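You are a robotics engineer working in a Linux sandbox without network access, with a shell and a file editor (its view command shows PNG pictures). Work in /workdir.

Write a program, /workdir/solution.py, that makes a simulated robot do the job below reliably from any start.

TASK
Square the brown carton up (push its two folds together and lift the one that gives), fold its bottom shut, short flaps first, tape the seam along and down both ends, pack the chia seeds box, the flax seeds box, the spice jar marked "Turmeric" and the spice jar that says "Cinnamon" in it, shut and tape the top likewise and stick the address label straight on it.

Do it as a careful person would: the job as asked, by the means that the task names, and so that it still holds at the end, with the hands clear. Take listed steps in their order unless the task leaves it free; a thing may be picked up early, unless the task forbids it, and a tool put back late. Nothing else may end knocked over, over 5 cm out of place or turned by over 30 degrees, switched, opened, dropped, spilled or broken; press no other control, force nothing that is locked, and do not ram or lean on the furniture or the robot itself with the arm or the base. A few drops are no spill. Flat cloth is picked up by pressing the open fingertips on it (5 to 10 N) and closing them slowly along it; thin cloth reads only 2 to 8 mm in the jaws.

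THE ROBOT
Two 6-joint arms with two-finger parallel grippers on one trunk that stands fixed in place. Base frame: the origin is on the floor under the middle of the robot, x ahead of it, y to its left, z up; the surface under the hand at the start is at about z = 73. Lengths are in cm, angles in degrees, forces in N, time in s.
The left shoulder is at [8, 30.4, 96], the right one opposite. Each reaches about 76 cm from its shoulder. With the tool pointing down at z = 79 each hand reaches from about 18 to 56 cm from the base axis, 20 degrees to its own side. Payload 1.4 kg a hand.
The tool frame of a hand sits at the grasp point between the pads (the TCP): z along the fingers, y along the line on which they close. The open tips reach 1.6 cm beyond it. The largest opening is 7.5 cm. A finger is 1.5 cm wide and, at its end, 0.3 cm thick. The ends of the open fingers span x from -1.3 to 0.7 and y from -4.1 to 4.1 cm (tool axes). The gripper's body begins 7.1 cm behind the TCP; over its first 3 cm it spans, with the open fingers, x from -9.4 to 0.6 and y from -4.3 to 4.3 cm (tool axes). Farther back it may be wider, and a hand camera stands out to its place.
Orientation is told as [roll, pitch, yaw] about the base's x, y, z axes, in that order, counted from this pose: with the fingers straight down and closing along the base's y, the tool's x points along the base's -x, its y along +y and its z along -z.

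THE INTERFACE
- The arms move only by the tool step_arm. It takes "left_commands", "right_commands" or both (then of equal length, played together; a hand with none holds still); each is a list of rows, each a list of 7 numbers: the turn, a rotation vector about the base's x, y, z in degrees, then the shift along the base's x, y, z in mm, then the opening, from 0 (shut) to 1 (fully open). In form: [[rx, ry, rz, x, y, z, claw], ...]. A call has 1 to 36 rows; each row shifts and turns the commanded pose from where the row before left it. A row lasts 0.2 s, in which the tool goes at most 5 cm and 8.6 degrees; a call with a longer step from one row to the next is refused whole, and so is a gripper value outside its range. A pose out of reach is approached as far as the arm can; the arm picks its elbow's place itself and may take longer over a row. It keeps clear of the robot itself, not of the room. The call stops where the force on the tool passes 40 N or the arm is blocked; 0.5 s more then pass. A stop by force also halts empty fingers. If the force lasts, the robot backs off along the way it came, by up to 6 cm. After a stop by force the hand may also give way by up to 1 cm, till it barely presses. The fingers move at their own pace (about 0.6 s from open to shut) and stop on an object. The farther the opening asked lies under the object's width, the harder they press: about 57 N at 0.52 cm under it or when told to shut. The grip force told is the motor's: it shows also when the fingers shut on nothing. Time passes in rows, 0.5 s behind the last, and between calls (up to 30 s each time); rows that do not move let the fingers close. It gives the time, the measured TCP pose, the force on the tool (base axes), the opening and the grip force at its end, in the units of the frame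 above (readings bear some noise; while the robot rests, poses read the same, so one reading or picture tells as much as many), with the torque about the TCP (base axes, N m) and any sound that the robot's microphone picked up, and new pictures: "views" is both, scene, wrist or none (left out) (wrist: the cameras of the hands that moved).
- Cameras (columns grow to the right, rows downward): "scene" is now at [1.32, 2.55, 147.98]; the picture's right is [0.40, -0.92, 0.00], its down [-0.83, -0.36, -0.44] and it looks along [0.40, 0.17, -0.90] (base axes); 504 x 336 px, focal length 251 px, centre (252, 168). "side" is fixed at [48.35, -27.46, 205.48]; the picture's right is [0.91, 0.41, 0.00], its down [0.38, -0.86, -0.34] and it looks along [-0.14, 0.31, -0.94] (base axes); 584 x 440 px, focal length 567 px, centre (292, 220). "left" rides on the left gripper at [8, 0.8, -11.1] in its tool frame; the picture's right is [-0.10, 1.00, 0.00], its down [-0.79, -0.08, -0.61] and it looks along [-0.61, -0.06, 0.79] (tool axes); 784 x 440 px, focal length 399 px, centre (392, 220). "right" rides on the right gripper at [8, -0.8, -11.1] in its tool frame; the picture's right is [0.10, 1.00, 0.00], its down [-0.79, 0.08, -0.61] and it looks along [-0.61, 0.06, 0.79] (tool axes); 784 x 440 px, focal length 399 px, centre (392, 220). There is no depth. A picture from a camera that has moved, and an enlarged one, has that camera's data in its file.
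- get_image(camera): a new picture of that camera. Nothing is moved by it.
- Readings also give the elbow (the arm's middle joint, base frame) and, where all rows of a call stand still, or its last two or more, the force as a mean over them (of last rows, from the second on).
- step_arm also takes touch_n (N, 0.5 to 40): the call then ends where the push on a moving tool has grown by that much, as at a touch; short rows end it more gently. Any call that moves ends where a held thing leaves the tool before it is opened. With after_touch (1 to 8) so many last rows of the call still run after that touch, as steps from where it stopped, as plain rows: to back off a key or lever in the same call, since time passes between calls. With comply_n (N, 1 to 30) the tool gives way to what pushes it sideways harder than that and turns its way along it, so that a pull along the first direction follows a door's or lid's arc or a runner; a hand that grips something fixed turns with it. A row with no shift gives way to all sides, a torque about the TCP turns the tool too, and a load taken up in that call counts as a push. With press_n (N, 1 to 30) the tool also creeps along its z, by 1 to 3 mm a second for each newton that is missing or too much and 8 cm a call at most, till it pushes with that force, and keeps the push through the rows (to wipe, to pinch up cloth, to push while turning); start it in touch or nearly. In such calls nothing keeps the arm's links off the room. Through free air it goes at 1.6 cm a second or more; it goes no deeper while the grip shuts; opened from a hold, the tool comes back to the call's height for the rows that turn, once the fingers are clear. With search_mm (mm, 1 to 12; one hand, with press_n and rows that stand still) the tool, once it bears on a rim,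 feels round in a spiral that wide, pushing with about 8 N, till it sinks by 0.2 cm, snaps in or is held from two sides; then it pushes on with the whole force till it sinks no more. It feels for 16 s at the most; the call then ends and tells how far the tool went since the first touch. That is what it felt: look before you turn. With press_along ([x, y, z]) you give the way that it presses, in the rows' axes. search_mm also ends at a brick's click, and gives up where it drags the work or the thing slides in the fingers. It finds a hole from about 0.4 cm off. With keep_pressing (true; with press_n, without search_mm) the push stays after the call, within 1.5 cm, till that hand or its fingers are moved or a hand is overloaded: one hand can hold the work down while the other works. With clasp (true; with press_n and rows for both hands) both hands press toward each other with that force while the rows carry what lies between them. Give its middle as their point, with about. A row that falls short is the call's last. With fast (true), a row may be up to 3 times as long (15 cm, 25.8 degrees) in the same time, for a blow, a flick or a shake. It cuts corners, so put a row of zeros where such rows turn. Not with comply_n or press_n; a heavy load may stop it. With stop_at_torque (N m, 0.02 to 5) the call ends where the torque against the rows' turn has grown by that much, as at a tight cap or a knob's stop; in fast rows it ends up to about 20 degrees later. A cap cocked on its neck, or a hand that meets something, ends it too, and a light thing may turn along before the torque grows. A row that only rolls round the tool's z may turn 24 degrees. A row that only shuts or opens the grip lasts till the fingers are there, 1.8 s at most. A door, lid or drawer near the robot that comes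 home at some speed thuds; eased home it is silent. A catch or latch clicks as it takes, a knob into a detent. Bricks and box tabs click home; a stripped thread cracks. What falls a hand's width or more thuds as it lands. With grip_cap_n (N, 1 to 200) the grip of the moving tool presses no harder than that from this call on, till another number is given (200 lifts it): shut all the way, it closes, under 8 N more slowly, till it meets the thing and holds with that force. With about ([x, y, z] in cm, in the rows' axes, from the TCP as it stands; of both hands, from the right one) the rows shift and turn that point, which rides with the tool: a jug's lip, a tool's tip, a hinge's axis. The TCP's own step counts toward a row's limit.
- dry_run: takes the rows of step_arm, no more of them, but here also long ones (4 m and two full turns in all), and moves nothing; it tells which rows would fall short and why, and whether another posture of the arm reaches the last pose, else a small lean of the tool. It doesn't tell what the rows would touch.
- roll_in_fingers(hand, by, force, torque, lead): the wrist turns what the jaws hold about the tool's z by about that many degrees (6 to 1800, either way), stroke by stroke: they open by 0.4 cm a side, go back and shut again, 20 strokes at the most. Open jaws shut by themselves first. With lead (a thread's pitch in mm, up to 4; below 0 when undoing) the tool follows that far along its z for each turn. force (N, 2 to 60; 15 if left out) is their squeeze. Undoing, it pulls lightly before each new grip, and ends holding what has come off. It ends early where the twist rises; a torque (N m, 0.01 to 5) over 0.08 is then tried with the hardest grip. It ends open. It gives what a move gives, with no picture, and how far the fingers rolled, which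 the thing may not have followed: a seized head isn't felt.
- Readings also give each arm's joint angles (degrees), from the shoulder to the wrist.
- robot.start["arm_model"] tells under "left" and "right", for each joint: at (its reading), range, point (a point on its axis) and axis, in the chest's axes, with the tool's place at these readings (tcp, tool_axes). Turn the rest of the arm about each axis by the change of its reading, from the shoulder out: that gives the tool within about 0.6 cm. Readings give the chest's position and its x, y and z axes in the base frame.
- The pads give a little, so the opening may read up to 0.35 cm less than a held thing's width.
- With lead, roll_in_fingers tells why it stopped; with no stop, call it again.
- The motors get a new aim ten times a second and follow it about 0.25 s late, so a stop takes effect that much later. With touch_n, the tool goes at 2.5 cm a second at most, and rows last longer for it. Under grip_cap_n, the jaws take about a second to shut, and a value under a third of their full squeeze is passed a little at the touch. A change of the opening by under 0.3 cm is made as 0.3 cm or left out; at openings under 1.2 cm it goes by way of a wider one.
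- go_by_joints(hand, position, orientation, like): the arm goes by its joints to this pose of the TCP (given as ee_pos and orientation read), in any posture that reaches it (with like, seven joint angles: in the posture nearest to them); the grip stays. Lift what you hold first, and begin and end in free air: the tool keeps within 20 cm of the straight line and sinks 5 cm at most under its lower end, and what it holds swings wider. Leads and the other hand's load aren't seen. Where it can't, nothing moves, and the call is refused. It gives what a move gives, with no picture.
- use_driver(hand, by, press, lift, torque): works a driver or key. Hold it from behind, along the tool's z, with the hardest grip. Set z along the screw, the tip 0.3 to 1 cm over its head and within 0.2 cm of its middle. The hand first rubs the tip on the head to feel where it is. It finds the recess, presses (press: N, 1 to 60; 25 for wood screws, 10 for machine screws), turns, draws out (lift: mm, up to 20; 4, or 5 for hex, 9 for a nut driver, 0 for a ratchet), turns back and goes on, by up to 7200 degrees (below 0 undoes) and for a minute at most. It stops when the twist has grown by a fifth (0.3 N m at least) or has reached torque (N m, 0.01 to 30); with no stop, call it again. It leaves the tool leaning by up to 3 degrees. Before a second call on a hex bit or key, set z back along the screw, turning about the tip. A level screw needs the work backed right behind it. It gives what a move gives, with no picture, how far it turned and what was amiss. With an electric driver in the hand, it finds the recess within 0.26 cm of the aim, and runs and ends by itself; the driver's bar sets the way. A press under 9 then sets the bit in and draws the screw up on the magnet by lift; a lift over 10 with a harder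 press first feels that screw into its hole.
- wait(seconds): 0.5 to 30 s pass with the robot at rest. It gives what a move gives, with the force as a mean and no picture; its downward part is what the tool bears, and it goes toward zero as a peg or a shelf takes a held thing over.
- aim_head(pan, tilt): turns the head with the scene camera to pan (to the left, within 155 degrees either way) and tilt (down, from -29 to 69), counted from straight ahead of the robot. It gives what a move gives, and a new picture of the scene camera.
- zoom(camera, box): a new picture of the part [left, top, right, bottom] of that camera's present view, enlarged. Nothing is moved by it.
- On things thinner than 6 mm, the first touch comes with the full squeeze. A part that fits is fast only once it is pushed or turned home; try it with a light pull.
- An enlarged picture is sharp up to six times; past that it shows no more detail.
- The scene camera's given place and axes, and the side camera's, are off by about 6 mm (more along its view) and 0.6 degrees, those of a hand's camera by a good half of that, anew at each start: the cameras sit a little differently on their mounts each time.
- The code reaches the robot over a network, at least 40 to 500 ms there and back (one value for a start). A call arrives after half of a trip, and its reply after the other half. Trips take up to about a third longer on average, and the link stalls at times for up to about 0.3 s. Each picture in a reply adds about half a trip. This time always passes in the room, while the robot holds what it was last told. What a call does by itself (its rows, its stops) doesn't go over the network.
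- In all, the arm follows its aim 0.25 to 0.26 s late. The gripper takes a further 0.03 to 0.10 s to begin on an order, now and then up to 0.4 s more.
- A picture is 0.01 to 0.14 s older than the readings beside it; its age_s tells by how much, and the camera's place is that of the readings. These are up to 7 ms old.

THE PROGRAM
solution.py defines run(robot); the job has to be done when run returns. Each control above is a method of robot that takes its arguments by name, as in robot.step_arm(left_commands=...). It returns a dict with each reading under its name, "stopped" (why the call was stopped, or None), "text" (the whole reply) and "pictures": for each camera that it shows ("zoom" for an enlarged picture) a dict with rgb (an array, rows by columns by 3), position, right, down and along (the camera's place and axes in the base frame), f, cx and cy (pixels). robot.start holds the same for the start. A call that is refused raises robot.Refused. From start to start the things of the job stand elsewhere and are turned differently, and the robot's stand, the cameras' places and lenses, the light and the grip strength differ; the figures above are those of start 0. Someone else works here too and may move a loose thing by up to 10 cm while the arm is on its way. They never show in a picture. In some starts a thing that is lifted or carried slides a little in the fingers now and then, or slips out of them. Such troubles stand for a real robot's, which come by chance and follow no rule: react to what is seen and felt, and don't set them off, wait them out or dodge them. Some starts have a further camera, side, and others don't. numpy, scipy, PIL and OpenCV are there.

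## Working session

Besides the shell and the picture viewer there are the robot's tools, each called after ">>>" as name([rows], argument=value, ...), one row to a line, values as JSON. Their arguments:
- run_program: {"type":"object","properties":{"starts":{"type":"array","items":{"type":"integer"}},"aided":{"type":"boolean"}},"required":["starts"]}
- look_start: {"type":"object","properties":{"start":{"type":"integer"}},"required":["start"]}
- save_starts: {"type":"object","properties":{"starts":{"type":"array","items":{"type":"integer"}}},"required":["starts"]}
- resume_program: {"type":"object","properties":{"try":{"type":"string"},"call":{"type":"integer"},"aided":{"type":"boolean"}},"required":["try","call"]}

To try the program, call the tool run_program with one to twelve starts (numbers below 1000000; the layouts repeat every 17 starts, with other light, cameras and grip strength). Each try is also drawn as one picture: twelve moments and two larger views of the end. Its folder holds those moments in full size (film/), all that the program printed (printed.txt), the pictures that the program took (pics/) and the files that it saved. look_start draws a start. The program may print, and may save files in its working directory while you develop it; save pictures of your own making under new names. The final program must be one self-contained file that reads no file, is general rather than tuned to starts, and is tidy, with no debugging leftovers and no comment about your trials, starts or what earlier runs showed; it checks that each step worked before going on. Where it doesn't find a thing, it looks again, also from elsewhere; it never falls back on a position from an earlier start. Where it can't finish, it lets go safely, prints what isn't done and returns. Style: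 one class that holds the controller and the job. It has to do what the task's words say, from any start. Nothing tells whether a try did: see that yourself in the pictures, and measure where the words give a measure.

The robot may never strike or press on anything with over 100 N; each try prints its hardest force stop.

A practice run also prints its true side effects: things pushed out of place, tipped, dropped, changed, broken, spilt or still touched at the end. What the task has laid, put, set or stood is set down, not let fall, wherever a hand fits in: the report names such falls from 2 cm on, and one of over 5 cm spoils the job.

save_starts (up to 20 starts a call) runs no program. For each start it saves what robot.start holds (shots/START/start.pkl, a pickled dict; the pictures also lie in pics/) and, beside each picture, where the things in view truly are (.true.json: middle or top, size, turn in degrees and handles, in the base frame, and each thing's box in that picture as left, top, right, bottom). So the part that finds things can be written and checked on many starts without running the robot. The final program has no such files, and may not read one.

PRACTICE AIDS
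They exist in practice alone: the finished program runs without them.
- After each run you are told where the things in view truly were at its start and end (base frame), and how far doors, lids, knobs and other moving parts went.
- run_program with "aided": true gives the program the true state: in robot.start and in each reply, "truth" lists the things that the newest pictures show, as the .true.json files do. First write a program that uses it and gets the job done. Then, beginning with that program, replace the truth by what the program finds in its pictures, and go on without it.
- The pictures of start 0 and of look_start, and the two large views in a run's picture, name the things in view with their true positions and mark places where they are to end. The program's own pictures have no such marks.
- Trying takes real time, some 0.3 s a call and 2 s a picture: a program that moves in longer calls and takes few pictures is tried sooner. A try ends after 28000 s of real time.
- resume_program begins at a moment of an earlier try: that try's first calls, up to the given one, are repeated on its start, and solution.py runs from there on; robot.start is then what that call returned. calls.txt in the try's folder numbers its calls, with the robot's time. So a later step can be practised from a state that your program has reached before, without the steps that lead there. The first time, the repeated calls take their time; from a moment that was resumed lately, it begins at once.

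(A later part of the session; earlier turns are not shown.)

```bash
cd /workdir && for s in 60 62 64 65; do echo == $s; ./lg 082_start$s pinned 75 170 | grep -v "packed\|cal "; done | cut -c1-170 | head -170
```

```text
== 60
 pinned -0.01 0.14
 m q=1.41 at [ 50.7 -13.1 79.8] yaw -92.5 skew 4 up [ 0 -0 5 -0] [107] C=[50.1, -14.1, 73.2] yaw -93.0 tilt 0
 pinned 0.14 0.11
 m q=1.37 at [ 50.9 -12.5 79.8] yaw -89.8 skew 18 up [ 0 -0 7 -0] [136] C=[50.4, -13.3, 73.2] yaw -90.0 tilt 0
 m q=1.18 at [ 51.9 -13.2 79.8] yaw -87.1 skew 95 up [ 0 -0 8 0] [149] C=[51.0, -14.5, 73.2] yaw -87.0 tilt 0
[149] 01squaup t=456 real=596 cpu=51
[149] in ['set_upright', 'stand_up', 'best', 'best']
 TROUBLE found no way to stand the carton up
 SEARCH q=1.35 at [ 51.8 -13.5 79.8] yaw -86.1 skew 89 up [ 0 -0 6 0] [164] C=[51.0, -14.5, 73.2] yaw -87.0 tilt 0
[169] in ['set_upright', 'stand_up', 'take_flap', 'confirm_carton', 'confirm']
 TROUBLE the carton is no longer where it was
 SEARCH q=1.37 at [ 50.5 -12.8 79.8] yaw -79.2 skew 83 up [ 0 -0 8 0] [184] C=[49.6, -13.7, 73.2] yaw -80.0 tilt 0
 m q=0.98 at [ 49.6 -16.5 79.8] yaw -103.3 skew 86 up [ 0 -0 13 -0] [194] C=[50.1, -13.1, 73.2] yaw -104.0 tilt 0
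 SEARCH q=1.34 at [ 51 -12.2 79.8] yaw -103.3 skew 65 up [-0 0 7 0] [199] C=[50.1, -13.1, 73.2] yaw -104.0 tilt 0
[209] in ['set_upright', 'stand_up', 'take_flap']
 TROUBLE did not get hold of the flap
 SEARCH q=1.35 at [ 51.1 -12.5 79.8] yaw -105.0 skew 73 up [-0 0 7 -0] [225] C=[50.3, -13.3, 73.2] yaw -106.0 tilt 0
 m q=1.18 at [ 42.9 -16.2 84.3] yaw -83.9 skew 77 up [ 0 1 0 -0] [238] C=[35.3, -17.4, 84.4] yaw -84.0 tilt 90 rightW=79
[238] 02stanbottup t=700 real=1027 cpu=135
 m q=1.14 at [ 44 -15.3 84.3] yaw -88.6 skew 79 up [ 1 23 -4 0] [253] C=[36.3, -16.9, 84.4] yaw -90.0 tilt 90 rightB=27 rightW=83
 m q=1.18 at [ 43.4 -15.9 84.3] yaw -91.6 skew 81 up [-1 26 -5 28] [268] C=[35.9, -16.7, 84.4] yaw -92.0 tilt 90 rightB=27 rightW=82
 m q=1.17 at [ 43.6 -15.5 84.3] yaw -91.4 skew 84 up [-1 61 -5 68] [281] C=[36.1, -16.9, 84.4] yaw -91.0 tilt 90 rightB=68
[281] 03foldshorbottflap t=830 real=1171 cpu=144
 m q=1.18 at [ 48.5 -18.5 84.3] yaw -47.9 skew 86 up [-1 67 -2 66] [296] C=[42.8, -23.8, 84.4] yaw -48.0 tilt 90
 m q=1.22 at [ 48.8 -18.8 84.3] yaw -47.5 skew 87 up [-3 90 43 88] [316] C=[43.0, -24.0, 84.4] yaw -48.0 tilt 90 frontB=-3
 m q=1.25 at [ 48 -17.9 84.3] yaw -47.9 skew 87 up [-6 89 41 84] [329] C=[42.3, -23.1, 84.4] yaw -48.0 tilt 90 frontB=-4
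 m q=1.31 at [ 48.2 -17.7 84.3] yaw -47.9 skew 89 up [42 86 34 85] [344] C=[42.6, -23.0, 84.4] yaw -48.0 tilt 90 frontB=41
[344] 04foldlongbottflap t=1011 real=1362 cpu=156
 gun [ 0.24 0.08 0.3 -0.72 0.05 -0.35] 0.43
 m q=1.18 at [ 48.5 -18 84.3] yaw -46.9 skew 89 up [89 86 88 85] [402] C=[43.0, -23.4, 84.4] yaw -47.0 tilt 90 frontB=90 rightB=90 rightW=90
 tape [-1.22 -0.48 -1.3 -0.51]
[406] 05tapebott t=1186 real=1627 cpu=163
 axle left (np.int64(42), np.int64(55), np.int64(330), np.float64(0.0), np.int64(60))
 axle right (np.int64(42), np.int64(75), np.int64(30), np.float64(0.4), np.int64(60))
 m q=1.38 at [ 50.3 -16 79.8] yaw -87.2 skew 90 up [ 0 -0 4 -0] [417] C=[49.7, -16.8, 86.5] yaw -88.0 tilt 180 frontB=90 leftB=90 rightB=90 rightW=90
[417] 06tipover t=1219 real=1667 cpu=166
 m q=1.22 at [ 35.4 -13.4 78.2] yaw -100.3 skew 91 up [ 1 -1 -0 1] [432] C=[41.4, -15.2, 78.0] yaw -101.0 tilt 90 backB=90 frontB=90 rightB=90 rightW=90
[432] 07stanupri t=1260 real=1709 cpu=169
 chia seeds box True right 0.20 [-0.42 -0 -0.91] [ 37.17 -17.03 73.7 ]
 m q=1.20 at [ 35.5 -13.4 78.2] yaw -100.0 skew 91 up [ 1 -2 -1 1] [453] C=[41.5, -15.2, 78.0] yaw -100.0 tilt 90 rightW=90
[454] 08packchiaseedbox t=1309 real=1765 cpu=172
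 flax seeds box True left 0.57 [-0.57 -0 -0.82] [ 38.38 -10.75 73.7 ]
 m q=1.17 at [ 35.5 -13.4 78.2] yaw -100.2 skew 91 up [ 1 -2 -1 2] [475] C=[41.5, -15.2, 78.0] yaw -100.0 tilt 90 rightW=90
[476] 09packflaxseedbox t=1361 real=1824 cpu=175
 turmeric jar True right 0.60 [-0.17 -0 -0.98] [ 31.46 -15.98 73.7 ]
 m q=1.15 at [ 35.5 -13.4 78.2] yaw -100.1 skew 91 up [ 1 -2 -1 2] [498] C=[41.5, -15.2, 78.0] yaw -100.0 tilt 90 rightW=90
[498] 10packturmjar t=1417 real=1884 cpu=178
 cinnamon jar False left 1.00 [-0.26 -0 -0.97] [32.5 4 73.5]
 cinnamon jar 1 right 0.43 [-0.09 -0 -1 ] [32.62 -9.48 73.7 ]
 m q=1.13 at [ 35.5 -13.4 78.2] yaw -100.1 skew 91 up [ 1 -2 -1 2] [535] C=[41.5, -15.2, 78.0] yaw -100.0 tilt 90 rightW=90
[535] 11packcinnjar t=1506 real=1988 cpu=183
 m q=1.22 at [ 35.5 -13.4 78.2] yaw -100.4 skew 91 up [ 1 59 -1 58] [548] C=[41.5, -15.2, 78.0] yaw -100.0 tilt 90 rightT=59 rightW=90
[548] 12foldshortopflap t=1558 real=2041 cpu=185
 m q=1.18 at [ 47.2 -18.9 78.2] yaw -50.0 skew 90 up [ 0 60 1 59] [562] C=[51.8, -15.5, 78.0] yaw -51.0 tilt 90
 m q=1.20 at [ 47 -18.8 78.2] yaw -50.7 skew 91 up [-0 88 41 90] [582] C=[51.6, -15.4, 78.0] yaw -51.0 tilt 90
 m q=1.29 at [ 47.2 -18.9 78.2] yaw -53.0 skew 90 up [28 87 41 88] [598] C=[52.1, -15.7, 78.0] yaw -53.0 tilt 90 backT=27
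 m q=1.29 at [ 47.7 -18.3 78.2] yaw -48.8 skew 91 up [28 87 41 87] [611] C=[52.2, -14.8, 78.0] yaw -49.0 tilt 90 backT=27
[611] 13foldlongtopflap t=1741 real=2285 cpu=198
 gun [ 0.35 0.09 0.05 -0.52 0.51 0.13] 0.41
 m q=1.17 at [ 47.5 -18.4 78.2] yaw -48.6 skew 91 up [89 87 88 87] [659] C=[52.2, -14.8, 78.0] yaw -49.0 tilt 90 backB=90 backT=90 rightT=90
 tape [-1.21 -0.48 -1.37 -0.53]
[663] 14tapetop t=1899 real=2544 cpu=203
 label [-0.06 -0.41 0.81 0.89] 0.47
 stuck [ 0.08 -0.23 0.59] 0.62
 stuck [ 0.08 -0.24 0.52] 0.62
 twist 0.52
[698] 15sticlabeon t=2033 real=2719 cpu=206
[712] 16puttapegunback t=2062 real=2749 cpu=208
[712] 17takehandaway t=2062 real=2749 cpu=208
== 62
 pinned 0.38 0.27
 m q=1.42 at [47.2 -7.3 79.8] yaw -86.8 skew 17 up [ 0 -0 0 -0] [106] C=[47.4, -7.5, 73.2] yaw -87.0 tilt 0
 m q=1.13 at [ 48.4 -12.9 79.8] yaw -83.2 skew 96 up [-0 0 5 -0] [119] C=[48.1, -8.9, 73.2] yaw -84.0 tilt 0
[119] 01squaup t=337 real=454 cpu=45
 m q=0.97 at [ 48 -16.8 79.8] yaw -84.6 skew 100 up [-0 0 5 -0] [128] C=[48.1, -8.9, 73.2] yaw -85.0 tilt 0
 SEARCH q=1.41 at [48 -8.8 79.8] yaw -84.5 skew 60 up [ 0 0 5 -0] [133] C=[48.1, -8.9, 73.2] yaw -85.0 tilt 0
[133] in ['set_upright', 'stand_up', 'best', 'best']
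 TROUBLE found no way to stand the carton up
 SEARCH q=1.41 at [48 -8.8 79.8] yaw -84.5 skew 60 up [-0 0 5 -0] [147] C=[48.1, -8.9, 73.2] yaw -85.0 tilt 0
[147] in ['set_upright', 'stand_up', 'best', 'best']
 TROUBLE found no way to stand the carton up
 SEARCH q=1.41 at [48 -8.8 79.8] yaw -84.5 skew 60 up [-0 0 5 -0] [161] C=[48.1, -8.9, 73.2] yaw -85.0 tilt 0
[161] in ['set_upright', 'stand_up', 'best', 'best']
 TROUBLE found no way to stand the carton up
 SEARCH q=1.41 at [48 -8.8 79.8] yaw -84.5 skew 60 up [-0 0 5 -0] [175] C=[48.1, -8.9, 73.2] yaw -85.0 tilt 0
[175] in ['set_upright', 'stand_up', 'best', 'best']
 TROUBLE found no way to stand the carton up
 SEARCH q=1.41 at [48 -8.8 79.8] yaw -84.5 skew 60 up [-0 0 5 -0] [189] C=[48.1, -8.9, 73.2] yaw -85.0 tilt 0
[189] in ['set_upright', 'stand_up', 'best', 'best']
 TROUBLE found no way to stand the carton up
Gave up: found no way to stand the carton up Not done: stand the carton bottom up, fold the short bottom flaps, fold the long bottom flaps, tape the bottom, tip the carto
== 64
 pinned 0.34 0.25
 m q=1.34 at [51.3 -7.3 79.8] yaw -92.2 skew 18 up [-0 0 4 0] [103] C=[51.5, -7.0, 73.2] yaw -92.0 tilt 0
 m q=1.34 at [52 -8.8 79.8] yaw -89.4 skew 89 up [ 0 -0 4 0] [116] C=[52.0, -8.6, 73.2] yaw -89.0 tilt 0
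[116] 01squaup t=347 real=469 cpu=47
[126] in ['set_upright', 'stand_up', 'take_flap']
 TROUBLE did not get hold of the flap
 SEARCH q=1.36 at [50.5 -9.2 79.8] yaw -117.1 skew 66 up [-0 -0 6 0] [141] 
 m q=1.11 at [ 49.7 -10.2 79.8] yaw -113.2 skew 73 up [ 0 -0 55 0] [151] C=[50.6, -8.4, 73.2] yaw -115.0 tilt 0
 m q=0.81 at [ 49.1 -10.9 79.8] yaw -103.5 skew 85 up [ 0 -0 55 0] [159] C=[50.6, -8.4, 73.2] yaw -115.0 tilt 0
 SEARCH q=1.35 at [50.7 -8.6 79.8] yaw -114.4 skew 65 up [-0 -0 7 -0] [164] C=[50.6, -8.4, 73.2] yaw -115.0 tilt 0
 m q=1.16 at [ 49.6 -10.6 79.8] yaw -113.4 skew 75 up [ 0 -0 14 -0] [172] C=[50.5, -8.4, 73.2] yaw -114.0 tilt 0
 m q=1.07 at [ 49.5 -11.1 79.8] yaw -111.3 skew 77 up [ 0 -0 50 -0] [180] C=[50.5, -8.4, 73.2] yaw -113.0 tilt 0
 m q=1.05 at [ 49.5 -11 79.8] yaw -110.8 skew 77 up [-0 -0 47 -0] [188] C=[50.5, -8.3, 73.2] yaw -113.0 tilt 0
 m q=0.91 at [ 48.7 -11.8 79.8] yaw -108.3 skew 83 up [ 0 -0 2 -0] [196] C=[50.5, -8.2, 73.2] yaw -113.0 tilt 0
 SEARCH q=1.36 at [50.5 -8.4 79.8] yaw -112.8 skew 66 up [-0 -0 6 -0] [201] C=[50.5, -8.2, 73.2] yaw -113.0 tilt 0
[201] in ['set_upright', 'align_carton']
 TROUBLE could not lay the carton straight
 SEARCH q=1.36 at [50.6 -8.4 79.8] yaw -112.8 skew 66 up [-0 -0 7 -0] [216] C=[50.5, -8.2, 73.2] yaw -113.0 tilt 0
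 m q=1.14 at [ 49.4 -10.8 79.8] yaw -111.4 skew 77 up [-0 -0 14 -0] [224] C=[50.3, -8.2, 73.2] yaw -112.0 tilt 0
 m q=0.99 at [ 49 -11.7 79.8] yaw -109.6 skew 82 up [-0 -0 46 0] [232] C=[50.3, -8.1, 73.2] yaw -111.0 tilt 0
 SEARCH q=1.36 at [50.4 -8.3 79.8] yaw -111.4 skew 66 up [ 0 -0 6 -0] [237] C=[50.3, -8.1, 73.2] yaw -111.0 tilt 0
 m q=1.11 at [ 48.6 -10.6 79.8] yaw -108.6 skew 78 up [-0 -0 5 -0] [245] C=[50.1, -7.8, 73.2] yaw -109.0 tilt 0
 m q=0.96 at [ 48.1 -12 79.8] yaw -107.0 skew 85 up [-0 -0 58 0] [253] C=[50.1, -7.9, 73.2] yaw -109.0 tilt 0
 SEARCH q=1.36 at [50.2 -8.1 79.8] yaw -108.6 skew 66 up [ 0 -0 7 -0] [258] C=[50.1, -7.9, 73.2] yaw -109.0 tilt 0
 m q=1.09 at [ 48.5 -10.9 79.8] yaw -107.8 skew 79 up [ 0 -0 6 -0] [266] C=[50.0, -8.0, 73.2] yaw -108.0 tilt 0
[266] in ['set_upright', 'stand_up', 'best', 'best']
 TROUBLE found no way to stand the carton up
 SEARCH q=1.36 at [50.1 -8.2 79.8] yaw -107.9 skew 66 up [ 0 0 7 -0] [281] C=[50.0, -8.0, 73.2] yaw -108.0 tilt 0
 m q=1.31 at [49.8 -8.7 79.8] yaw -107.0 skew 67 up [ 0 0 8 -0] [289] C=[49.8, -8.1, 73.2] yaw -107.0 tilt 0
 m q=1.16 at [49.3 -9.9 79.8] yaw -106.3 skew 73 up [-0 0 12 -0] [297] C=[49.7, -8.2, 73.2] yaw -106.0 tilt 0
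[297] in ['set_upright', 'stand_up', 'best', 'best']
 TROUBLE found no way to stand the carton up
 SEARCH q=1.36 at [49.8 -8.5 79.8] yaw -106.4 skew 66 up [-0 0 7 -0] [312] C=[49.7, -8.2, 73.2] yaw -106.0 tilt 0
 m q=1.31 at [49.6 -8.8 79.8] yaw -105.5 skew 67 up [-0 -0 8 -0] [320] C=[49.6, -8.2, 73.2] yaw -106.0 tilt 0
[320] in ['set_upright', 'stand_up', 'best', 'best']
 TROUBLE found no way to stand the carton up
Gave up: found no way to stand the carton up Not done: stand the carton bottom up, fold the short bottom flaps, fold the long bottom flaps, tape the bottom, tip the carto
== 65
 pinned -0.08 0.18
 m q=1.37 at [ 49.3 -17.5 79.8] yaw -89.2 skew 18 up [-0 -0 7 0] [103] C=[48.3, -17.7, 73.2] yaw -89.0 tilt 0
 m q=1.33 at [ 49.8 -18.2 79.8] yaw -87.6 skew 88 up [-0 -0 5 0] [117] C=[48.6, -18.4, 73.2] yaw -88.0 tilt 0
[117] 01squaup t=364 real=515 cpu=48
 m q=1.20 at [ 40.5 -16.7 84.3] yaw -85.1 skew 88 up [-1 -1 2 0] [131] C=[32.5, -17.2, 84.4] yaw -84.0 tilt 90 rightW=86
[131] 02stanbottup t=406 real=568 cpu=52
 m q=1.20 at [ 40.2 -16.5 84.3] yaw -83.9 skew 87 up [-1 25 -3 1] [146] C=[32.3, -17.2, 84.4] yaw -83.0 tilt 90 rightB=28 rightW=85
 m q=1.23 at [ 40.3 -16.7 84.3] yaw -82.9 skew 85 up [-1 25 -2 28] [161] C=[32.6, -17.6, 84.4] yaw -82.0 tilt 90 rightB=28 rightW=85
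 m q=1.25 at [ 40.3 -16.8 84.3] yaw -82.4 skew 87 up [ 0 60 -6 64] [174] C=[32.7, -17.8, 84.4] yaw -82.0 tilt 90 rightB=61
[174] 03foldshorbottflap t=532 real=744 cpu=61
 m q=1.20 at [ 47.8 -19.3 84.3] yaw -47.9 skew 87 up [-2 62 -2 65] [187] C=[41.7, -23.8, 84.4] yaw -48.0 tilt 90
 m q=1.23 at [ 48 -19.4 84.3] yaw -48.5 skew 88 up [-2 91 43 89] [208] C=[41.6, -23.9, 84.4] yaw -48.0 tilt 90
 m q=1.30 at [ 48.3 -19.3 84.3] yaw -49.4 skew 90 up [42 87 34 88] [224] C=[42.0, -23.7, 84.4] yaw -49.0 tilt 90 frontB=42
[224] 04foldlongbottflap t=676 real=931 cpu=69
 gun [-0.06 -0.14 -0.21 -0.38 -0.43 -0.35] 0.46
x roll [-7.88 -0.35 1.21] rip, rip, rip, rip, rip
[272] in ['tape_shut', 'tape_shut', 'tape_seam', 'roll_tape']
 TROUBLE the roller got stuck
 SEARCH q=1.22 at [ 48.2 -19.2 84.3] yaw -49.5 skew 90 up [90 90 90 90] [294] C=[42.0, -23.7, 84.4] yaw -50.0 tilt 90 frontB=90
 tape [-1.24 -0.48 -0.48 -0.48]
 gun [-0.07 -0.13 -0.22 -0.48 -0.36 -0.28] 0.45
x roll [-7.99 -0.48 1.25] rip, rip, rip, rip, rip
[331] in ['tape_shut', 'tape_shut', 'tape_seam', 'roll_tape']
 TROUBLE the roller got stuck
 SEARCH q=1.14 at [ 54.1 -17.5 84.3] yaw -16.7 skew 91 up [90 90 90 90] [353] C=[51.2, -23.9, 84.4] yaw -15.0 tilt 90
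 tape [-1.19 -0.48 -1.36 -0.48]
peek failed the right arm cannot reach that far
[354] 05tapebott t=1004 real=1460 cpu=115
 axle left (np.int64(42), np.int64(55), np.int64(330), np.float64(0.4), np.int64(60))
 why right #375 -0.51: margin -1@0 q=[ -10 69 44 47 14 -122] jump 110 room -0.9@1 (solid -0.9 ball 17/63 at [ 60 -26 89] box [ 52 -24 84] [9 0.2 4.8]) z=[ 0.26 0.94 -0.22
 why right #374 -0.51: margin -1@0 q=[ -10 69 44 47 14 -122] jump 110 room -0.9@1 (solid -0.9 ball 17/63 at [ 60 -26 89] box [ 52 -24 84] [9 0.2 4.8]) z=[ 0.26 0.94 -0.22
[354] in ['lay_over', 'tumble_carton', 'carry_carton', 'choose', 'best', 'best']
 TROUBLE found no way to take hold of the carton
 SEARCH q=1.13 at [ 54.4 -17.6 84.3] yaw -16.9 skew 92 up [90 90 90 90] [369] C=[51.2, -23.9, 84.4] yaw -15.0 tilt 90
 axle left (np.int64(42), np.int64(55), np.int64(330), np.float64(0.4), np.int64(60))
 why right #375 -0.52: margin -1@0 q=[ -10 70 42 48 14 -121] jump 110 room -0.9@1 (solid -0.9 ball 17/63 at [ 60 -26 89] box [ 52 -24 84] [9 0.2 4.8]) z=[ 0.26 0.94 -0.22
 why right #374 -0.52: margin -1@0 q=[ -10 70 42 48 14 -121] jump 110 room -0.9@1 (solid -0.9 ball 17/63 at [ 60 -26 89] box [ 52 -24 84] [9 0.2 4.8]) z=[ 0.26 0.94 -0.22
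[369] in ['lay_over', 'tumble_carton', 'carry_carton', 'choose', 'best', 'best']
 TROUBLE found no way to take hold of the carton
```

```bash
cd /workdir && cat src/g_open.py; sed -n '/04fold/,/05tape/p' runs/082_start65/log.txt | cut -c1-260
```

```text
    # ------------------------------------------------------------ squaring the carton up

    def floor_room(self, places, points):
        """How far points of something flat stay from trays and card, at each of its places (x, y, yaw)."""
        points = apply(standing(*np.moveaxis(places, -1, 0), TABLE + .5), points)
        return np.min([box_distance(points, (frame, half + 99 * Z)).min(-1)
                       for frame, half in self.solids['trays'] + self.solids['card']], 0)

    def align_carton(self):
        """Drags the lying carton to where the arms can work on it, with the flaps of its free end towards the robot."""
        flat, half = self.carton['skew'] < 9, (LENGTH + WIDTH * abs(cos(self.carton['skew']))) / 2
        u, v = grid(np.linspace(-1, 1, 11), np.linspace(-1, 1, 9))
        rim = np.column_stack([u * half, v * (HEIGHT / 2 + FLAP), 0 * u])[np.maximum(abs(u), abs(v)) == 1]
        fingers = np.array([(half + 2, side * 4.2, 0) for side in (1, -1)])

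        def awkwardness(places):
            x, y, yaw = places.T
            beyond = 2 * np.maximum(abs(x - 49) - 2.7, 0) + np.maximum(abs(wrap(yaw + 95)) - 10, 0) + np.maximum(abs(y + 17) - 15, 0)
            room = self.floor_room(places, np.vstack([rim, fingers]))
            return beyond + (abs(x - 49) / 2 + abs(y + 19) / 8 + abs(wrap(yaw + 93)) / 8 + np.interp(room, (-9, .2, 1.5), (30, 1, 0))
                             + 2 * np.maximum(self.table_edge + 12.8 - x, 0)) * (1 if flat else .1)

        places = np.column_stack(grid(np.arange(44, 55, 1.), np.arange(-32, -5, .5), np.arange(-101, -84, 4.)))
        goal = places[awkwardness(places).argmin()]
        for attempt in range(6):
            frame = self.carton['frame']
            here = np.r_[apply(frame, carton_middle(self.carton))[:2], goal[2] + wrap(yaw_of(frame) - goal[2])]
            if np.diff(awkwardness(np.array([goal, here]))) < 1.6 + .5 * attempt:
                return
            share = np.linspace(0, 1, 13)[:, None]
            bends = np.column_stack(grid(np.arange(-6, 7, 1.5), np.arange(-6, 7, 1.5), [-20, 0, 20]))[:, None]
            ways = here + (goal - here) * share + bends * np.sin(np.pi * share)**.5
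            room = np.minimum(self.floor_room(ways[:, 1:-1], rim), 1.5).mean(1)
            way = ways[np.argmax(room - np.linalg.norm(bends[:, 0] * (1, 1, .2), axis=1) / 40)]
            self.drag_carton(way[:max(2, np.cumprod(abs(way[:, 2] - here[2]) < 70).sum())])
            self.park()
            if flat:
                self.find_flat_carton(self.overview())
            else:
                self.check_carton(skew=8 * (self.carton['lower'].min() < 80))
        raise Trouble('could not lay the carton straight')

    def drag_carton(self, places):
        """Slides the lying carton's middle through places (x, y, yaw) under a fingertip of each hand."""
        skew = self.carton['skew']
        offset, spread, height, force = (0, 9.5, 0, 5) if skew < 9 else (WIDTH / 2 * cos(skew), 7, WIDTH * sin(skew), 3)
        places = np.concatenate([places[:1], places, places[-1:]])
        middles = apply(standing(*places.T, TABLE + 2 * BOARD + height), offset * X)
        frames = shift(middles) @ turn(Z, places[:, 2] - (places[[0, -1], 2].mean() if skew < 9 else -90))
        roll, lean, slant = grid(np.arange(0, 360, 45), [15, 30], [0, .25, .5, .9])
        ways, other = {}, ()
        for hand, side in SIDE.items():
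            tips = apply(frames, spread * side * Y)
            tips[[0, -1], 2] += 4
            grips = tool(np.column_stack([slant, -side * sin(lean), -cos(lean)]), X, np.zeros(3)) @ turn(Z, roll)
            ways[hand] = self.choose('drag the carton', hand, shift(tips) @ grips[:, None], self.obstacles(['carton', 'table']),
                                     (lean - 15) / 40 + slant, opening=0, other=other)
            other = self.along(hand, ways[hand], 0)
        for hand, way in ways.items():
            self.travel(hand, way[0], 0, hold=0)
        self.confirm_carton()
        pushes = {}
        for hand, way in ways.items():
            heading = np.gradient(way[1:-1, :3, 3], axis=0)
            heading /= np.linalg.norm(heading, axis=1, keepdims=True) + .1
            pushes[hand] = [way[1], pushing(way[1], -force * Z),
                            *(pushing(frame, force * (.3 * ahead - Z)) for frame, ahead in zip(way[2:-1], heading[1:])),
                            pushing(way[-2], -force * Z), way[-2], way[-1]]
        self.follow(pushes, step=1.3)
        change = places[-1] - places[0]
        self.carton = moved(self.carton, change * (1, 1, 0), change[2])

    def fold_tip(self, carton, angle):
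        """Where fingertips touch the lying carton's right wall, just under its upper fold, at a skew."""
        below = np.interp(angle, (36, 110), (.25, 1.5))
        return apply(carton['frame'], (LENGTH / 2 + .8 + WIDTH * cos(angle), WIDTH * (sin(angle) - .5) - BOARD - below, 0))

    def pin_poses(self, tips, leans):
        """Rows of poses in which the left fingertips come down on the lying carton's lowest flap from the robot's side."""
        e, up, near = self.carton['frame'][:3, :3].T
        slant, lean = grid([-.2, -.05, .1, .25, .4], leans)
        along = np.outer(slant, e) - np.outer(sin(lean), near) - np.outer(cos(lean), up)
        return tool(along[:, None], -e, np.array(tips)), abs(slant - .25) + abs(lean - leans[0]) / 15

    def fold_poses(self, tips):
        """Rows of poses in which the open right fingers push the lying carton's fold."""
        e, up, near = self.carton['frame'][:3, :3].T
        slant = np.array([-.3, -.15, .05, .2, .35])
        return tool((np.outer(slant, e) - up)[:, None], -e, np.array(tips)), 2 * abs(slant - .05)

    def start_opening(self):
        """Holds the left fold's lower layer and pushes the right fold towards it, lifting it as it gives."""
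        e, up, near = self.carton['frame'][:3, :3].T
        strip = apply(self.carton['frame'], (0, -WIDTH / 2 - BOARD, HEIGHT / 2 + FLAP))
        angles = (2, 6, 10, 15, 20, 28, 35, 42)
        tips = [self.fold_tip(self.carton, angle) for angle in angles]
        behind = tips[0] + .7 * e - .1 * up
        around = self.obstacles(['carton', 'table', 'trays'])
        ways, cost = self.pin_poses([strip + 4 * up, strip], [18])
        above, pin = self.choose('hold the flat carton', 'left', ways, around, cost, opening=0, other=())
        ways, cost = self.fold_poses([behind + 5 * up, behind, *tips, self.fold_tip(self.carton, 20) + 2 * e])
        way = self.choose('push the fold', 'right', ways, around, cost, opening=FULL_OPENING, other=self.along('left', pin, 0))
        self.travel('right', way[0], FULL_OPENING, hold=0)
        self.travel('left', above, 0, hold=0)
        self.confirm_carton()
        pin = self.pin_strip(pin, near)
        self.move('right', way[1], step=1, hold=2)
        self.move('right', *(pushing(frame, -6 * e) for frame in way[2:-1]), step=.5, hold=8)
        self.move('right', pushing(way[-3], -3 * e), way[-1], shift(5 * up) @ way[-1], step=1)
        self.move('left', pin, shift(2 * near + 2 * up) @ pin, step=1)
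        self.carton['skew'] = 18

    def pin_strip(self, edge, outwards):
        """Steps the left fingertips off the upper layer on to the narrow strip of the lower one that stands out."""
        levels = []
        for offset in np.r_[-1.2, np.arange(-.45, 1.2, .14)]:
            frame = shift(offset * outwards) @ edge
            self.move('left', shift(1.8 * Z) @ frame, frame, step=.5)
            levels.append(self.fingertip('left')[2])
            self.note('probe', offset, (self.fingertip('left') - apply(edge, TIP * Z)) @ outwards, levels[-1] - TABLE)
            if levels[-1] < levels[0] - .25:
                self.move('left', pushing(shift(.2 * Z) @ frame, -12 * Z), hold=2)
                self.note('pinned', (self.fingertip('left') - apply(edge, TIP * Z)) @ outwards, self.fingertip('left')[2] - TABLE)
                return shift(.2 * Z) @ frame
            self.move('left', shift(1.8 * Z) @ frame, step=1, hold=0)
        raise Trouble('did not feel the edge of the flat carton')

    def overbend(self):
        """Pushes the half open carton well past square, as its creases spring back."""
        carton = self.carton
        e, up, near = carton['frame'][:3, :3].T
        goods = [solid for name in THINGS for solid in self.solids[name]]
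        for slide in np.arange(np.clip(carton['frame'][1, 3] + 16, 0, 5), 9, .5):
            bent = carton_panels(dict(carton, frame=shift(slide * e) @ carton['frame'], skew=135))
            points = np.concatenate([np.linspace(*edge, 15) for edge in outline(bent.values())[0]])
            if min(box_distance(points, solid).min() for solid in goods) > 1.2:
                break
        angles = np.linspace(carton['skew'], 134, 12)
        slides = np.interp(angles, (max(60, angles[0]), 115), (0, slide))[:, None] * e
        spot = apply(carton['frame'], (1, -WIDTH / 2, HEIGHT / 2 + FLAP - .9))
        above = spot + 3.5 * near + 2.5 * up
        around = self.obstacles(['carton', 'table', 'trays'])
        ways, cost = self.pin_poses([above, spot + up, *(spot + slides), above + slides[-1]], [40, 36, 32])
        pin = self.choose('hold the carton down', 'left', ways, around, cost, opening=0, other=())
        tips = [self.fold_tip(carton, angle) for angle in angles] + slides
        back = [self.fold_tip(carton, angle) + slides[-1] for angle in (115, 100, 85, 70)]
        ways, cost = self.fold_poses([tips[0] + 2.5 * e + 4 * up, tips[0] + 2.5 * e, *tips, *back, back[-1] + 1.5 * (e + up)])
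        way = self.choose('push the fold', 'right', ways, around, cost, opening=FULL_OPENING, other=self.along('left', pin[-2], 0))
        self.travel('left', pin[0], 0, hold=0)
        self.travel('right', way[0], FULL_OPENING, hold=0)
        self.confirm_carton()
        self.follow({'left': [pin[1], pin[2], pushing(pin[2], -12 * up)], 'right': [way[1]] * 3}, step=1)
        drag = 3.5 * np.minimum(np.linalg.norm(np.diff(slides, axis=0, prepend=0), axis=1) * 3, 1)
        pushes = [(cos(angle) * up * (angle > 90) - sin(angle) * e) * np.interp(angle, (100, 134), (3, 5.5)) for angle in angles]
        self.follow({'left': [pushing(frame, pull * e - 12 * up) for frame, pull in zip(pin[2:], drag)],
                     'right': [pushing(frame, push) for frame, push in zip(way[2:-5], pushes)]}, step=1)
        self.call('wait', seconds=12)
        self.move('right', *way[-5:], step=1.5)
        self.move('left', *pin[-2:], step=1)
        self.carton = dict(carton, frame=shift(slides[-1]) @ carton['frame'], skew=88)

    def square_up(self):
        """Opens the flat carton to a square tube that lies on its front wall."""
        for _ in range(9):
            self.align_carton()
            if self.carton['skew'] < 9:
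                self.start_opening()
            else:
                self.overbend()
            self.check_carton(skew=8)
            if self.carton['skew'] > 86:
                return
        if self.carton['skew'] < 78:
            raise Trouble('could not square the carton up')
[224] 04foldlongbottflap t=676 real=931 cpu=69
   confirm tape gun 0.65 305
   confirm tape gun 0.69 305
   gun [-0.06 -0.14 -0.21 -0.38 -0.43 -0.35] 0.46
   roll [12.77 -0.16 -4.6 ] 
   roll [ 9.83 -0.11 -4.52]  rip
   roll [ 9.81 -0.17 -0.73]  rip
   roll [11.33  0.14 -0.05] 
   roll [7.71 0.45 1.36] 
   roll [7.48 0.32 1.29]  rip
   roll [3.01 0.4  1.37]  rip, rip
x   roll [-7.88 -0.35  1.21]  rip, rip, rip, rip, rip
   roll [-10.42   0.15   0.85]  rip
   roll [-9.89  0.43  1.08] 
   roll [-9.76  1.82  1.21] 
[272] in ['tape_shut', 'tape_shut', 'tape_seam', 'roll_tape']
   TROUBLE the roller got stuck
  SEARCH q=1.22 at [ 48.2 -19.2  84.3] yaw -49.5 skew 90 up [90. 90. 90. 90.] [294]  C=[42.0, -23.7, 84.4] yaw -50.0 tilt 90 frontB=90
   tape [-1.24 -0.48 -0.48 -0.48]
   confirm tape gun 0.67 305
   gun [-0.07 -0.13 -0.22 -0.48 -0.36 -0.28] 0.45
   roll [12.58 -0.03 -4.59] 
   roll [ 9.93 -0.14 -4.66]  rip
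   roll [ 9.88 -0.27 -0.82]  rip
   roll [11.22 -0.08 -0.09] 
   roll [7.75 0.41 1.35] 
   roll [7.56 0.26 1.27]  rip
   roll [2.82 0.34 1.31]  rip, rip
x   roll [-7.99 -0.48  1.25]  rip, rip, rip, rip, rip
   roll [-11.27   0.1   -0.92] 
   roll [-9.97 -0.41 -0.78]  rip
   roll [-10.01  -0.43  -4.  ]  rip
   roll [-7.3  -2.11 -4.12]  snap
[331] in ['tape_shut', 'tape_shut', 'tape_seam', 'roll_tape']
   TROUBLE the roller got stuck
  SEARCH q=1.14 at [ 54.1 -17.5  84.3] yaw -16.7 skew 91 up [90. 90. 90. 90.] [353]  C=[51.2, -23.9, 84.4] yaw -15.0 tilt 90
   tape [-1.19 -0.48 -1.36 -0.48]
peek failed the right arm cannot reach that far
[354] 05tapebott t=1004 real=1460 cpu=115
```

```bash
cd /workdir && grep -H "TROUBLE" runs/06[89]_*/log.txt runs/07*_*/log.txt runs/08*_*/log.txt | sed 's/runs.//; s/.log.txt:  *TROUBLE//' | cut -c1-90 | sort | uniq -c | awk '{$1=$1};1' | grep -v "stand the carton up"; sed -n 160,170p runs/082_start60/calls.txt; ls runs/082_start60/pics | sed -n 180,215p | tr '\n' ' '
```

```text
3 068_start0 found no way to move the carton
1 068_start0 the tape does not hold the seam
3 068_start14 found no way to move the carton
1 068_start14 the tape does not hold the seam
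4 068_start15 did not find the turmeric jar
3 068_start16 an arm was stopped: out of reach
1 068_start16 an arm was stopped: stopped in row 18 (left hand): the force on the tool passe
1 068_start16 an arm was stopped: stopped in row 6 (left hand): the held thing left the tool
2 068_start4 something is in the way of the left hand
5 070_start17 did not get hold of the flap
3 070_start19 an arm was stopped: out of reach
2 070_start19 found no way to hold the short flaps
3 070_start20 did not get hold of the flap
2 070_start20 the carton is no longer where it was
1 070_start23 an arm was stopped: stopped in row 9 (right hand): the held thing left the too
5 070_start26 found no way to push the fold
1 070_start27 the flax seeds box is no longer where it was
5 070_start31 did not get hold of the flap
6 070_start32 did not get hold of the flap
1 070_start32 found no way to move the carton
1 070_start32 the roller got stuck
3 070_start33 an arm was stopped: out of reach
1 079_start34 the left arm cannot reach that far
5 079_start35 did not find the trays
1 079_start36 an arm was stopped: stopped in row 7 (right hand): the held thing left the too
3 079_start36 the long flaps did not shut
3 079_start37 did not get hold of the flap
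2 079_start37 the carton does not tip over
2 079_start37 the carton is no longer where it was
4 079_start37 the long flaps did not shut
1 079_start38 an arm was stopped: out of reach
1 079_start38 an arm was stopped: stopped in row 6 (left hand): the held thing left the tool
2 079_start38 did not get hold of the flap
2 079_start38 found no way to fold a flap
5 079_start43 found no way to push the fold
1 079_start45 an arm was stopped: stopped in row 5 (left hand): the held thing left the tool
4 079_start45 something is in the way of the left hand
1 079_start47 an arm was stopped: stopped in row 5 (left hand): the held thing left the tool
1 079_start47 an arm was stopped: stopped in row 6 (left hand): the held thing left the tool
2 079_start47 did not get hold of the flap
4 079_start47 found no way to fold a flap
1 079_start47 the tape does not hold the seam
5 079_start48 found no way to fold a flap
1 079_start49 an arm was stopped: out of reach
5 079_start49 found no way to take the tape gun
2 079_start49 the long flaps did not shut
1 082_start60 did not get hold of the flap
1 082_start60 the carton is no longer where it was
1 082_start64 could not lay the carton straight
1 082_start64 did not get hold of the flap
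5 082_start65 found no way to take hold of the carton
2 082_start65 the roller got stuck
160 474.5 s zoom
161 475.0 s zoom
162 475.5 s zoom
163 476.1 s zoom
164 493.1 s get_image
165 494.1 s dry_run
166 495.5 s step_arm
167 501.9 s step_arm
168 507.9 s step_arm
169 508.3 s zoom
170 510.0 s step_arm
259_zoom.png 260_zoom.json 260_zoom.png 261_scene.json 261_scene.png 265_zoom.json 265_zoom.png 274_zoom.json 274_zoom.png 275_scene.json 275_scene.png 279_zoom.json 279_zoom.png 289_zoom.json 289_zoom.png 290_scene.json 290_scene.png 294_zoom.json 294_zoom.png 304_zoom.json 304_zoom.png 305_scene.json 305_scene.png 310_zoom.json 310_zoom.png 318_zoom.json 318_zoom.png 319_scene.json 319_scene.png 324_zoom.json 324_zoom.png 333_zoom.json 333_zoom.png 334_scene.json 334_scene.png 341_zoom.json 
```

```bash
cd /workdir && cat > /tmp/a.py <<'EOF'
from tools.data import *
def pic(run, call):
    calls=[l.split()[-1] for l in open(f'runs/{run}/calls.txt')]
    Z_=sorted(int(f.split('/')[-1].split('_')[0]) for f in glob.glob(f'runs/{run}/pics/*_zoom.png'))
    zi=np.cumsum([c=='zoom' for c in calls])-1
    k=call-1; N=[]
    while calls[k]=='zoom': N.insert(0,Z_[zi[k]]); k-=1
    return mosaic(run,N)['rgb']
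EOF
cat /tmp/a.py | tail -n +2 >> tools/data.py
sed -n 116,128p runs/082_start64/calls.txt | tr '\n' ';'; echo; sed -n 200,211p runs/082_start60/calls.txt | tr '\n' ';'; grep -n "confirm\|overlap\|why" runs/082_start64/log.txt | sed -n 5,12p | cut -c1-250;  sed -n '/01squaup/,/02stan/p' runs/082_start60/log.txt | grep "confirm\|overlap\|why\|ok" | cut -c1-300
```

```text
116 348.9 s get_image;117 349.6 s dry_run;118 350.9 s step_arm;119 355.8 s step_arm;120 360.2 s step_arm;121 360.4 s zoom;122 362.9 s step_arm;123 365.7 s step_arm;124 366.8 s step_arm;125 368.3 s step_arm;126 370.0 s step_arm;127 371.1 s step_arm;128 373.4 s step_arm;
200 603.1 s dry_run;201 604.6 s step_arm;202 609.6 s step_arm;203 614.2 s step_arm;204 614.5 s zoom;205 617.5 s step_arm;206 620.5 s step_arm;207 621.7 s step_arm;208 623.4 s step_arm;209 625.2 s step_arm;210 626.5 s step_arm;211 628.9 s step_arm;10:   confirm carton 0.35 652
11:   overlap 0.9740752
14:   confirm carton 0.23 769
15:   overlap 0.940285
19:   confirm carton 0.37 580
20:   overlap 0.9758089
22:   confirm carton 0.24 675
23:   overlap 0.88464594
   confirm carton 0.11 707
[169] in ['set_upright', 'stand_up', 'take_flap', 'confirm_carton', 'confirm']
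   confirm carton 0.44 596
   overlap 0.95858866
   confirm carton 0.29 762
   overlap 0.95409214
   confirm carton 0.37 764
   overlap 0.9563545
```

```bash
cd /workdir && cat > /tmp/a.py <<'EOF'
from tools.data import *
ims=[label(pic('082_start60',169),'60 c169'),label(pic('082_start60',204),'60 c204'),label(pic('082_start64',121),'64 c121')]
sheet(ims,3,1)
for run,call,up in (('082_start64',116,4),('082_start64',116,0),('082_start60',149,6),('082_start60',149,0),('082_start51',135,0),('082_start66',118,0)):
    b=bot(run,call); b.carton['upper']=np.array([0,0,up,0.]); b.verbose=True
    b.permitted=lambda w:True
    def stop(hand,way,gap): 
        a,m=b.solve(hand,way); print('   tilt of hand',np.degrees(np.arcsin(-way[1][2,2])).round(), 'z',way[1][:3,2], 'margin',m.round(), 'q',a[1].round()); raise Trouble('x')
    b.take_flap=stop
    print(run,up)
    try: b.stand_up(*b.free_place(*FOLDING_PLACE))
    except Trouble as e: print(e)
EOF
./py /tmp/a.py 2>&1 | cut -c1-330
```

```text
082_start64 4
   tilt of hand 13.0 z [ 0.77 -0.6  -0.22] margin [12. 19. 22. 14. 36. 49. 56. 62. 61. 37. 17.  3.  8.  8. 13.] q [ 56.  44. 127. -67. 107. -75.]
x
082_start64 0
   tilt of hand 12.0 z [ 0.58 -0.79 -0.21] margin [10. 20. 23. 18. 37. 51. 57. 64. 64. 43. 28. 17. 22. 22. 40.] q [ 53.  44. 124. -66.  89. -73.]
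x
082_start60 6
   tilt of hand 13.0 z [ 0.91 -0.34 -0.22] margin [25. 27. 30. 16. 42. 53. 59. 66. 55. 33. 16.  4. 10. 10.  4.] q [ 61.  45. 122. -59. 129. -72.]
x
082_start60 0
   tilt of hand 7.0 z [ 0.53 -0.84 -0.13] margin [ 3. 15. 17. 19. 36. 52. 62. 61. 57. 52. 46. 41. 42. 42. 38.] q [ 56.  48. 120. -71.  88. -76.]
x
082_start51 0
   tilt of hand 16.0 z [ 0.79 -0.56 -0.27] margin [17. 19. 23. 14. 37. 47. 56. 61. 65. 53. 29.  5. 11. 11. 11.] q [ 59.  32. 144. -69. 113. -69.]
x
082_start66 0
   tilt of hand 7.0 z [ 0.48 -0.87 -0.13] margin [ 6. 20. 22. 24. 40. 54. 61. 63. 53. 36. 23. 16. 20. 20. 39.] q [ 56.  50. 115. -68.  85. -77.]
x
```

View /workdir/view/a.png

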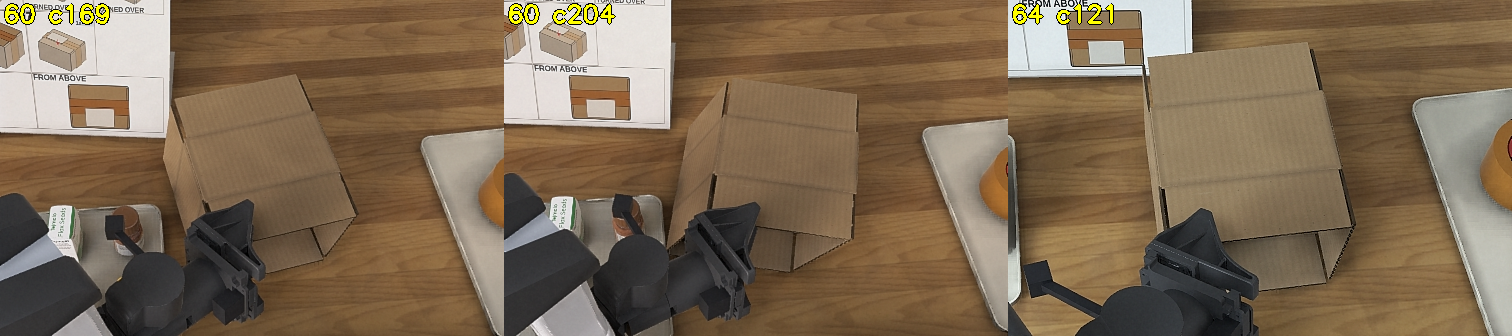

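```bash
cd /workdir && grep -h "^  m q=.*79.8\]" runs/070_*/log.txt runs/079_*/log.txt runs/082_*/log.txt | python3 -c "
import sys,re,numpy as np
R=[]
for l in sys.stdin:
    m=re.match(r'\s+m q=(\S+) at \[(.*?)\] yaw (\S+) skew (\S+).*C=\[(.*?)\] yaw (\S+)',l)
    if m:
        p=np.array(m[2].split(),float); c=np.array(m[5].split(','),float); R.append((float(m[1]),np.linalg.norm(p[:2]-c[:2]),float(m[4])))
R=np.array(sorted(R)); print(len(R)); print(' '.join('%.2f/%.1f/%d'%tuple(r) for r in R[:48]))
print('max err above 1.27', R[R[:,0]>1.27][:,1].max())
"; grep -h "^  m q=.*\(84.3\|78.2\)\]" runs/070_*/log.txt runs/079_*/log.txt runs/082_*/log.txt | awk '{print $2}' | sort | uniq -c | head -24 | tr '\n' ' '; for s in 56 57; do ./lg 082_start$s 03fold 70 150 | grep -v "^ m q"; grep "roll" runs/082_start$s/log.txt | cut -c1-50 | tr -s ' ' | tr '\n' ';' ; done
```

```text
135
-0.26/3.9/90 -0.24/4.0/90 -0.20/2.6/90 -0.17/2.7/90 -0.13/1.4/90 0.23/0.6/7 0.24/15.4/90 0.26/1.1/-1 0.26/2.7/90 0.29/1.2/73 0.29/5.9/90 0.34/0.3/19 0.34/15.5/89 0.34/15.5/89 0.35/0.3/90 0.35/0.4/82 0.35/0.8/20 0.35/0.8/19 0.35/15.5/89 0.35/15.5/89 0.36/0.4/90 0.36/0.4/90 0.36/0.8/90 0.36/1.0/90 0.36/1.1/18 0.36/1.1/18 0.36/1.1/18 0.36/1.1/18 0.37/0.1/85 0.37/0.2/81 0.37/0.2/19 0.37/0.2/18 0.37/0.3/88 0.37/0.3/18 0.37/0.6/19 0.37/1.1/18 0.38/0.1/88 0.38/0.8/91 0.38/0.9/66 0.39/0.2/18 0.39/0.3/17 0.39/0.3/91 0.39/0.8/91 0.39/0.8/87 0.39/0.8/18 0.40/0.4/90 0.40/0.5/90 0.40/0.8/18
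max err above 1.27 1.280624847486568
      1 q=0.06       1 q=0.11       1 q=0.14       1 q=0.15       3 q=0.18       1 q=0.23       1 q=0.25       1 q=0.26       4 q=0.27       5 q=0.28      12 q=0.29       4 q=0.30       9 q=0.31      13 q=0.32      20 q=0.33       7 q=0.34      15 q=0.35      10 q=0.36      11 q=0.37      11 q=0.38       4 q=0.39       4 q=0.40       2 q=0.41       2 q=0.42 [191] 03foldshorbottflap t=565 real=728 cpu=59
[242] 04foldlongbottflap t=704 real=914 cpu=68
 gun [-0.12 -0.1 -0.14 -0.47 1.16 0.03] 0.49
 tape [-1.25 -0.52 -1.24 -0.51]
[307] 05tapebott t=870 real=1168 cpu=74
 axle left (np.int64(42), np.int64(55), np.int64(330), np.float64(0.0), np.int64(60))
 axle right (np.int64(42), np.int64(55), np.int64(90), np.float64(0.4), np.int64(60))
[318] 06tipover t=900 real=1210 cpu=78
[331] 07stanupri t=930 real=1244 cpu=81
 chia seeds box True right 0.61 [-0.5 -0 -0.87] [ 36.4 -18.29 73.7 ]
 packed [3.01 2.67] -1.08 0.48
[355] 08packchiaseedbox t=985 real=1305 cpu=84
 flax seeds box True left 0.61 [-0.5 -0 -0.87] [ 37.49 -12.04 73.7 ]
 packed [-2.87 2.47] 0.05 0.56
[377] 09packflaxseedbox t=1034 real=1359 cpu=87
 turmeric jar True right 0.62 [-0.17 -0 -0.98] [ 30.53 -17.22 73.7 ]
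[398] 10packturmjar t=1082 real=1413 cpu=90
 cinnamon jar True right 0.48 [-0.09 -0 -1 ] [ 31.75 -10.74 73.7 ]
[419] 11packcinnjar t=1128 real=1468 cpu=93
[432] 12foldshortopflap t=1178 real=1523 cpu=95
[524] 13foldlongtopflap t=1422 real=1827 cpu=114
 gun [-0.08 -0.11 -0.11 -0.56 1.1 0.02] 0.49
 tape [-1.29 -0.52 -1.38 -0.51]
[603] 14tapetop t=1631 real=2145 cpu=126
 label [-0.02 0.22 1.88 0.92] 0.46
 stuck [0.07 0.24 1.02] 0.51
 stuck [0.08 0.25 1.12] 0.51
 twist 1.12
[637] 15sticlabeon t=1739 real=2277 cpu=129
[653] 16puttapegunback t=1767 real=2308 cpu=132
[653] 17takehandaway t=1767 real=2308 cpu=132
The carton is packed, taped and labelled.
 roll [12.34 0.07 -4.52] ; roll [ 9.97 0.08 -4.61] rip; roll [ 9.97 -0.08 -0.84] rip; roll [11.24 0.16 -0.05] ; roll [7.78 0.63 1.36] ; roll [7.37 0.27 1.19] rip; roll [2.29 0.19 1.17] rip, rip; roll [-8.14 0.04 1.29] rip, rip, rip, rip ri; roll [-11.06 0.16 -1.01] ; roll [-10.07 -0.49 -1.18] rip; roll [-10.02 -0.45 -4.27] rip; roll [-10. -0.05 -4.41] snap; roll [-13.35 0.08 3.79] ; roll [12.38 0.04 -4.62] ; roll [10.16 0.03 -4.68] rip; roll [10.19 0.01 -0.98] rip; roll [11.26 0.17 -0.21] ; roll [8.08 0.56 1.06] rip; roll [7.5 0.07 0.88] rip; roll [ 2.1 -0.07 0.87] rip, rip; roll [-8.11 -0.33 1.09] rip, rip, rip, rip ri; roll [-11. -0.13 -1.13] ; roll [-9.69 -0.97 -1.23] rip; roll [-9.66 -0.91 -4.29] rip; roll [-9.6 -0.61 -4.45] snap; roll [-13.35 -0.1 3.79] ;[211] 03foldshorbottflap t=636 real=863 cpu=66
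[261] 04foldlongbottflap t=775 real=1026 cpu=75
 gun [ 0.28 -0.11 -0.29 -0.03 0.59 -0.04] 0.53
 tape [-1.34 -0.56 -1.27 -0.57]
[324] 05tapebott t=941 real=1274 cpu=81
 axle left (np.int64(42), np.int64(55), np.int64(0), np.float64(0.0), np.int64(60))
 axle right (np.int64(42), np.int64(55), np.int64(120), np.float64(0.4), np.int64(60))
[335] 06tipover t=971 real=1310 cpu=84
[349] 07stanupri t=1007 real=1346 cpu=87
 chia seeds box True left 0.63 [-0.57 -0 -0.82] [ 36.26 -15.1 73.7 ]
 packed [3.61 2.34] -2.34 0.47
[372] 08packchiaseedbox t=1057 real=1404 cpu=90
 flax seeds box True left 0.67 [-0.5 -0 -0.87] [37.44 -8.83 73.7 ]
 packed [-3.01 2.23] -0.42 0.61
[394] 09packflaxseedbox t=1101 real=1454 cpu=93
 turmeric jar True left 0.38 [-0.17 -0 -0.98] [ 30.55 -14.12 73.7 ]
[415] 10packturmjar t=1148 real=1510 cpu=96
 cinnamon jar True left 0.24 [-0.17 -0 -0.98] [31.78 -7.61 73.7 ]
[436] 11packcinnjar t=1192 real=1562 cpu=98
[448] 12foldshortopflap t=1236 real=1610 cpu=101
[499] 13foldlongtopflap t=1377 real=1797 cpu=109
 gun [ 0.27 -0.1 -0.27 -0.34 0.83 -0 ] 0.50
 tape [-1.36 -0.56 -1.41 -0.6 ]
[550] 14tapetop t=1515 real=2045 cpu=114
 label [0.23 0.39 0.88 0.86] 0.40
 stuck [0.29 0.15 1.05] 0.59
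 stuck [0.29 0.15 1.05] 0.59
 twist 1.05
[583] 15sticlabeon t=1621 real=2176 cpu=117
[597] 16puttapegunback t=1648 real=2206 cpu=119
[597] 17takehandaway t=1648 real=2206 cpu=119
The carton is packed, taped and labelled.
 roll [12.37 0.09 -4.71] ; roll [10.05 0.02 -4.46] rip; roll [10.05 -0.03 -0.85] rip; roll [11.08 0.19 0.24] ; roll [7.8 0.55 1.25] rip; roll [7.53 0.4 1.12] ; roll [2.33 0.2 1.12] rip, rip; roll [-8.1 -0.22 1.22] rip, rip, rip rip, ri; roll [-11.17 0.28 -0.76] ; roll [-10.08 -0.3 -0.9 ] rip; roll [-10.08 -0.21 -3.77] rip; roll [-10.09 0.12 -4.3 ] snap; roll [-13.4 0.27 4.01] ; roll [12.6 -0.04 -4.26] ; roll [10.13 0.05 -4.59] rip; roll [10.13 0.01 -0.71] rip; roll [11.14 0.05 -0.04] ; roll [7.76 0.25 0.96] ; roll [ 7.33 -0.04 0.87] rip; roll [ 2.04 -0.29 0.86] rip, rip; roll [-8.22 -0.48 0.78] rip, rip, rip, rip ri; roll [-11.14 0.22 -0.68] ; roll [-9.95 -0.39 -0.57] rip; roll [-9.91 -0.34 -3.65] rip; roll [-10.02 0.1 -4. ] snap; roll [-13.59 0.11 4.31] ;
```

```bash
cd /workdir && cat > /tmp/a.py <<'EOF'
from tools.data import *
ims=[]
for s in (56,57,60):
    for k in (0,1):
        f=f'runs/082_start{s}/wall{k}.pkl'
        if os.path.exists(f):
            p=fetch(f); top=p['top']
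            u,v=np.meshgrid(np.linspace(-8,8,320),np.linspace(1,-11.5,250))
            P=apply(top,np.stack([0*u+LENGTH/2+BOARD,u,v],-1).reshape(-1,3))
            ims.append(label(sample(p['rgb'],project(p,P).reshape(250,320,2)).astype(np.uint8),f'{s} {"top" if k else "bottom"}'))
sheet(ims,4,1)
EOF
./py /tmp/a.py; grep -c "peek failed" runs/082_start{56,57,60}/log.txt
```

```text
runs/082_start56/log.txt:0
runs/082_start57/log.txt:0
runs/082_start60/log.txt:0
```

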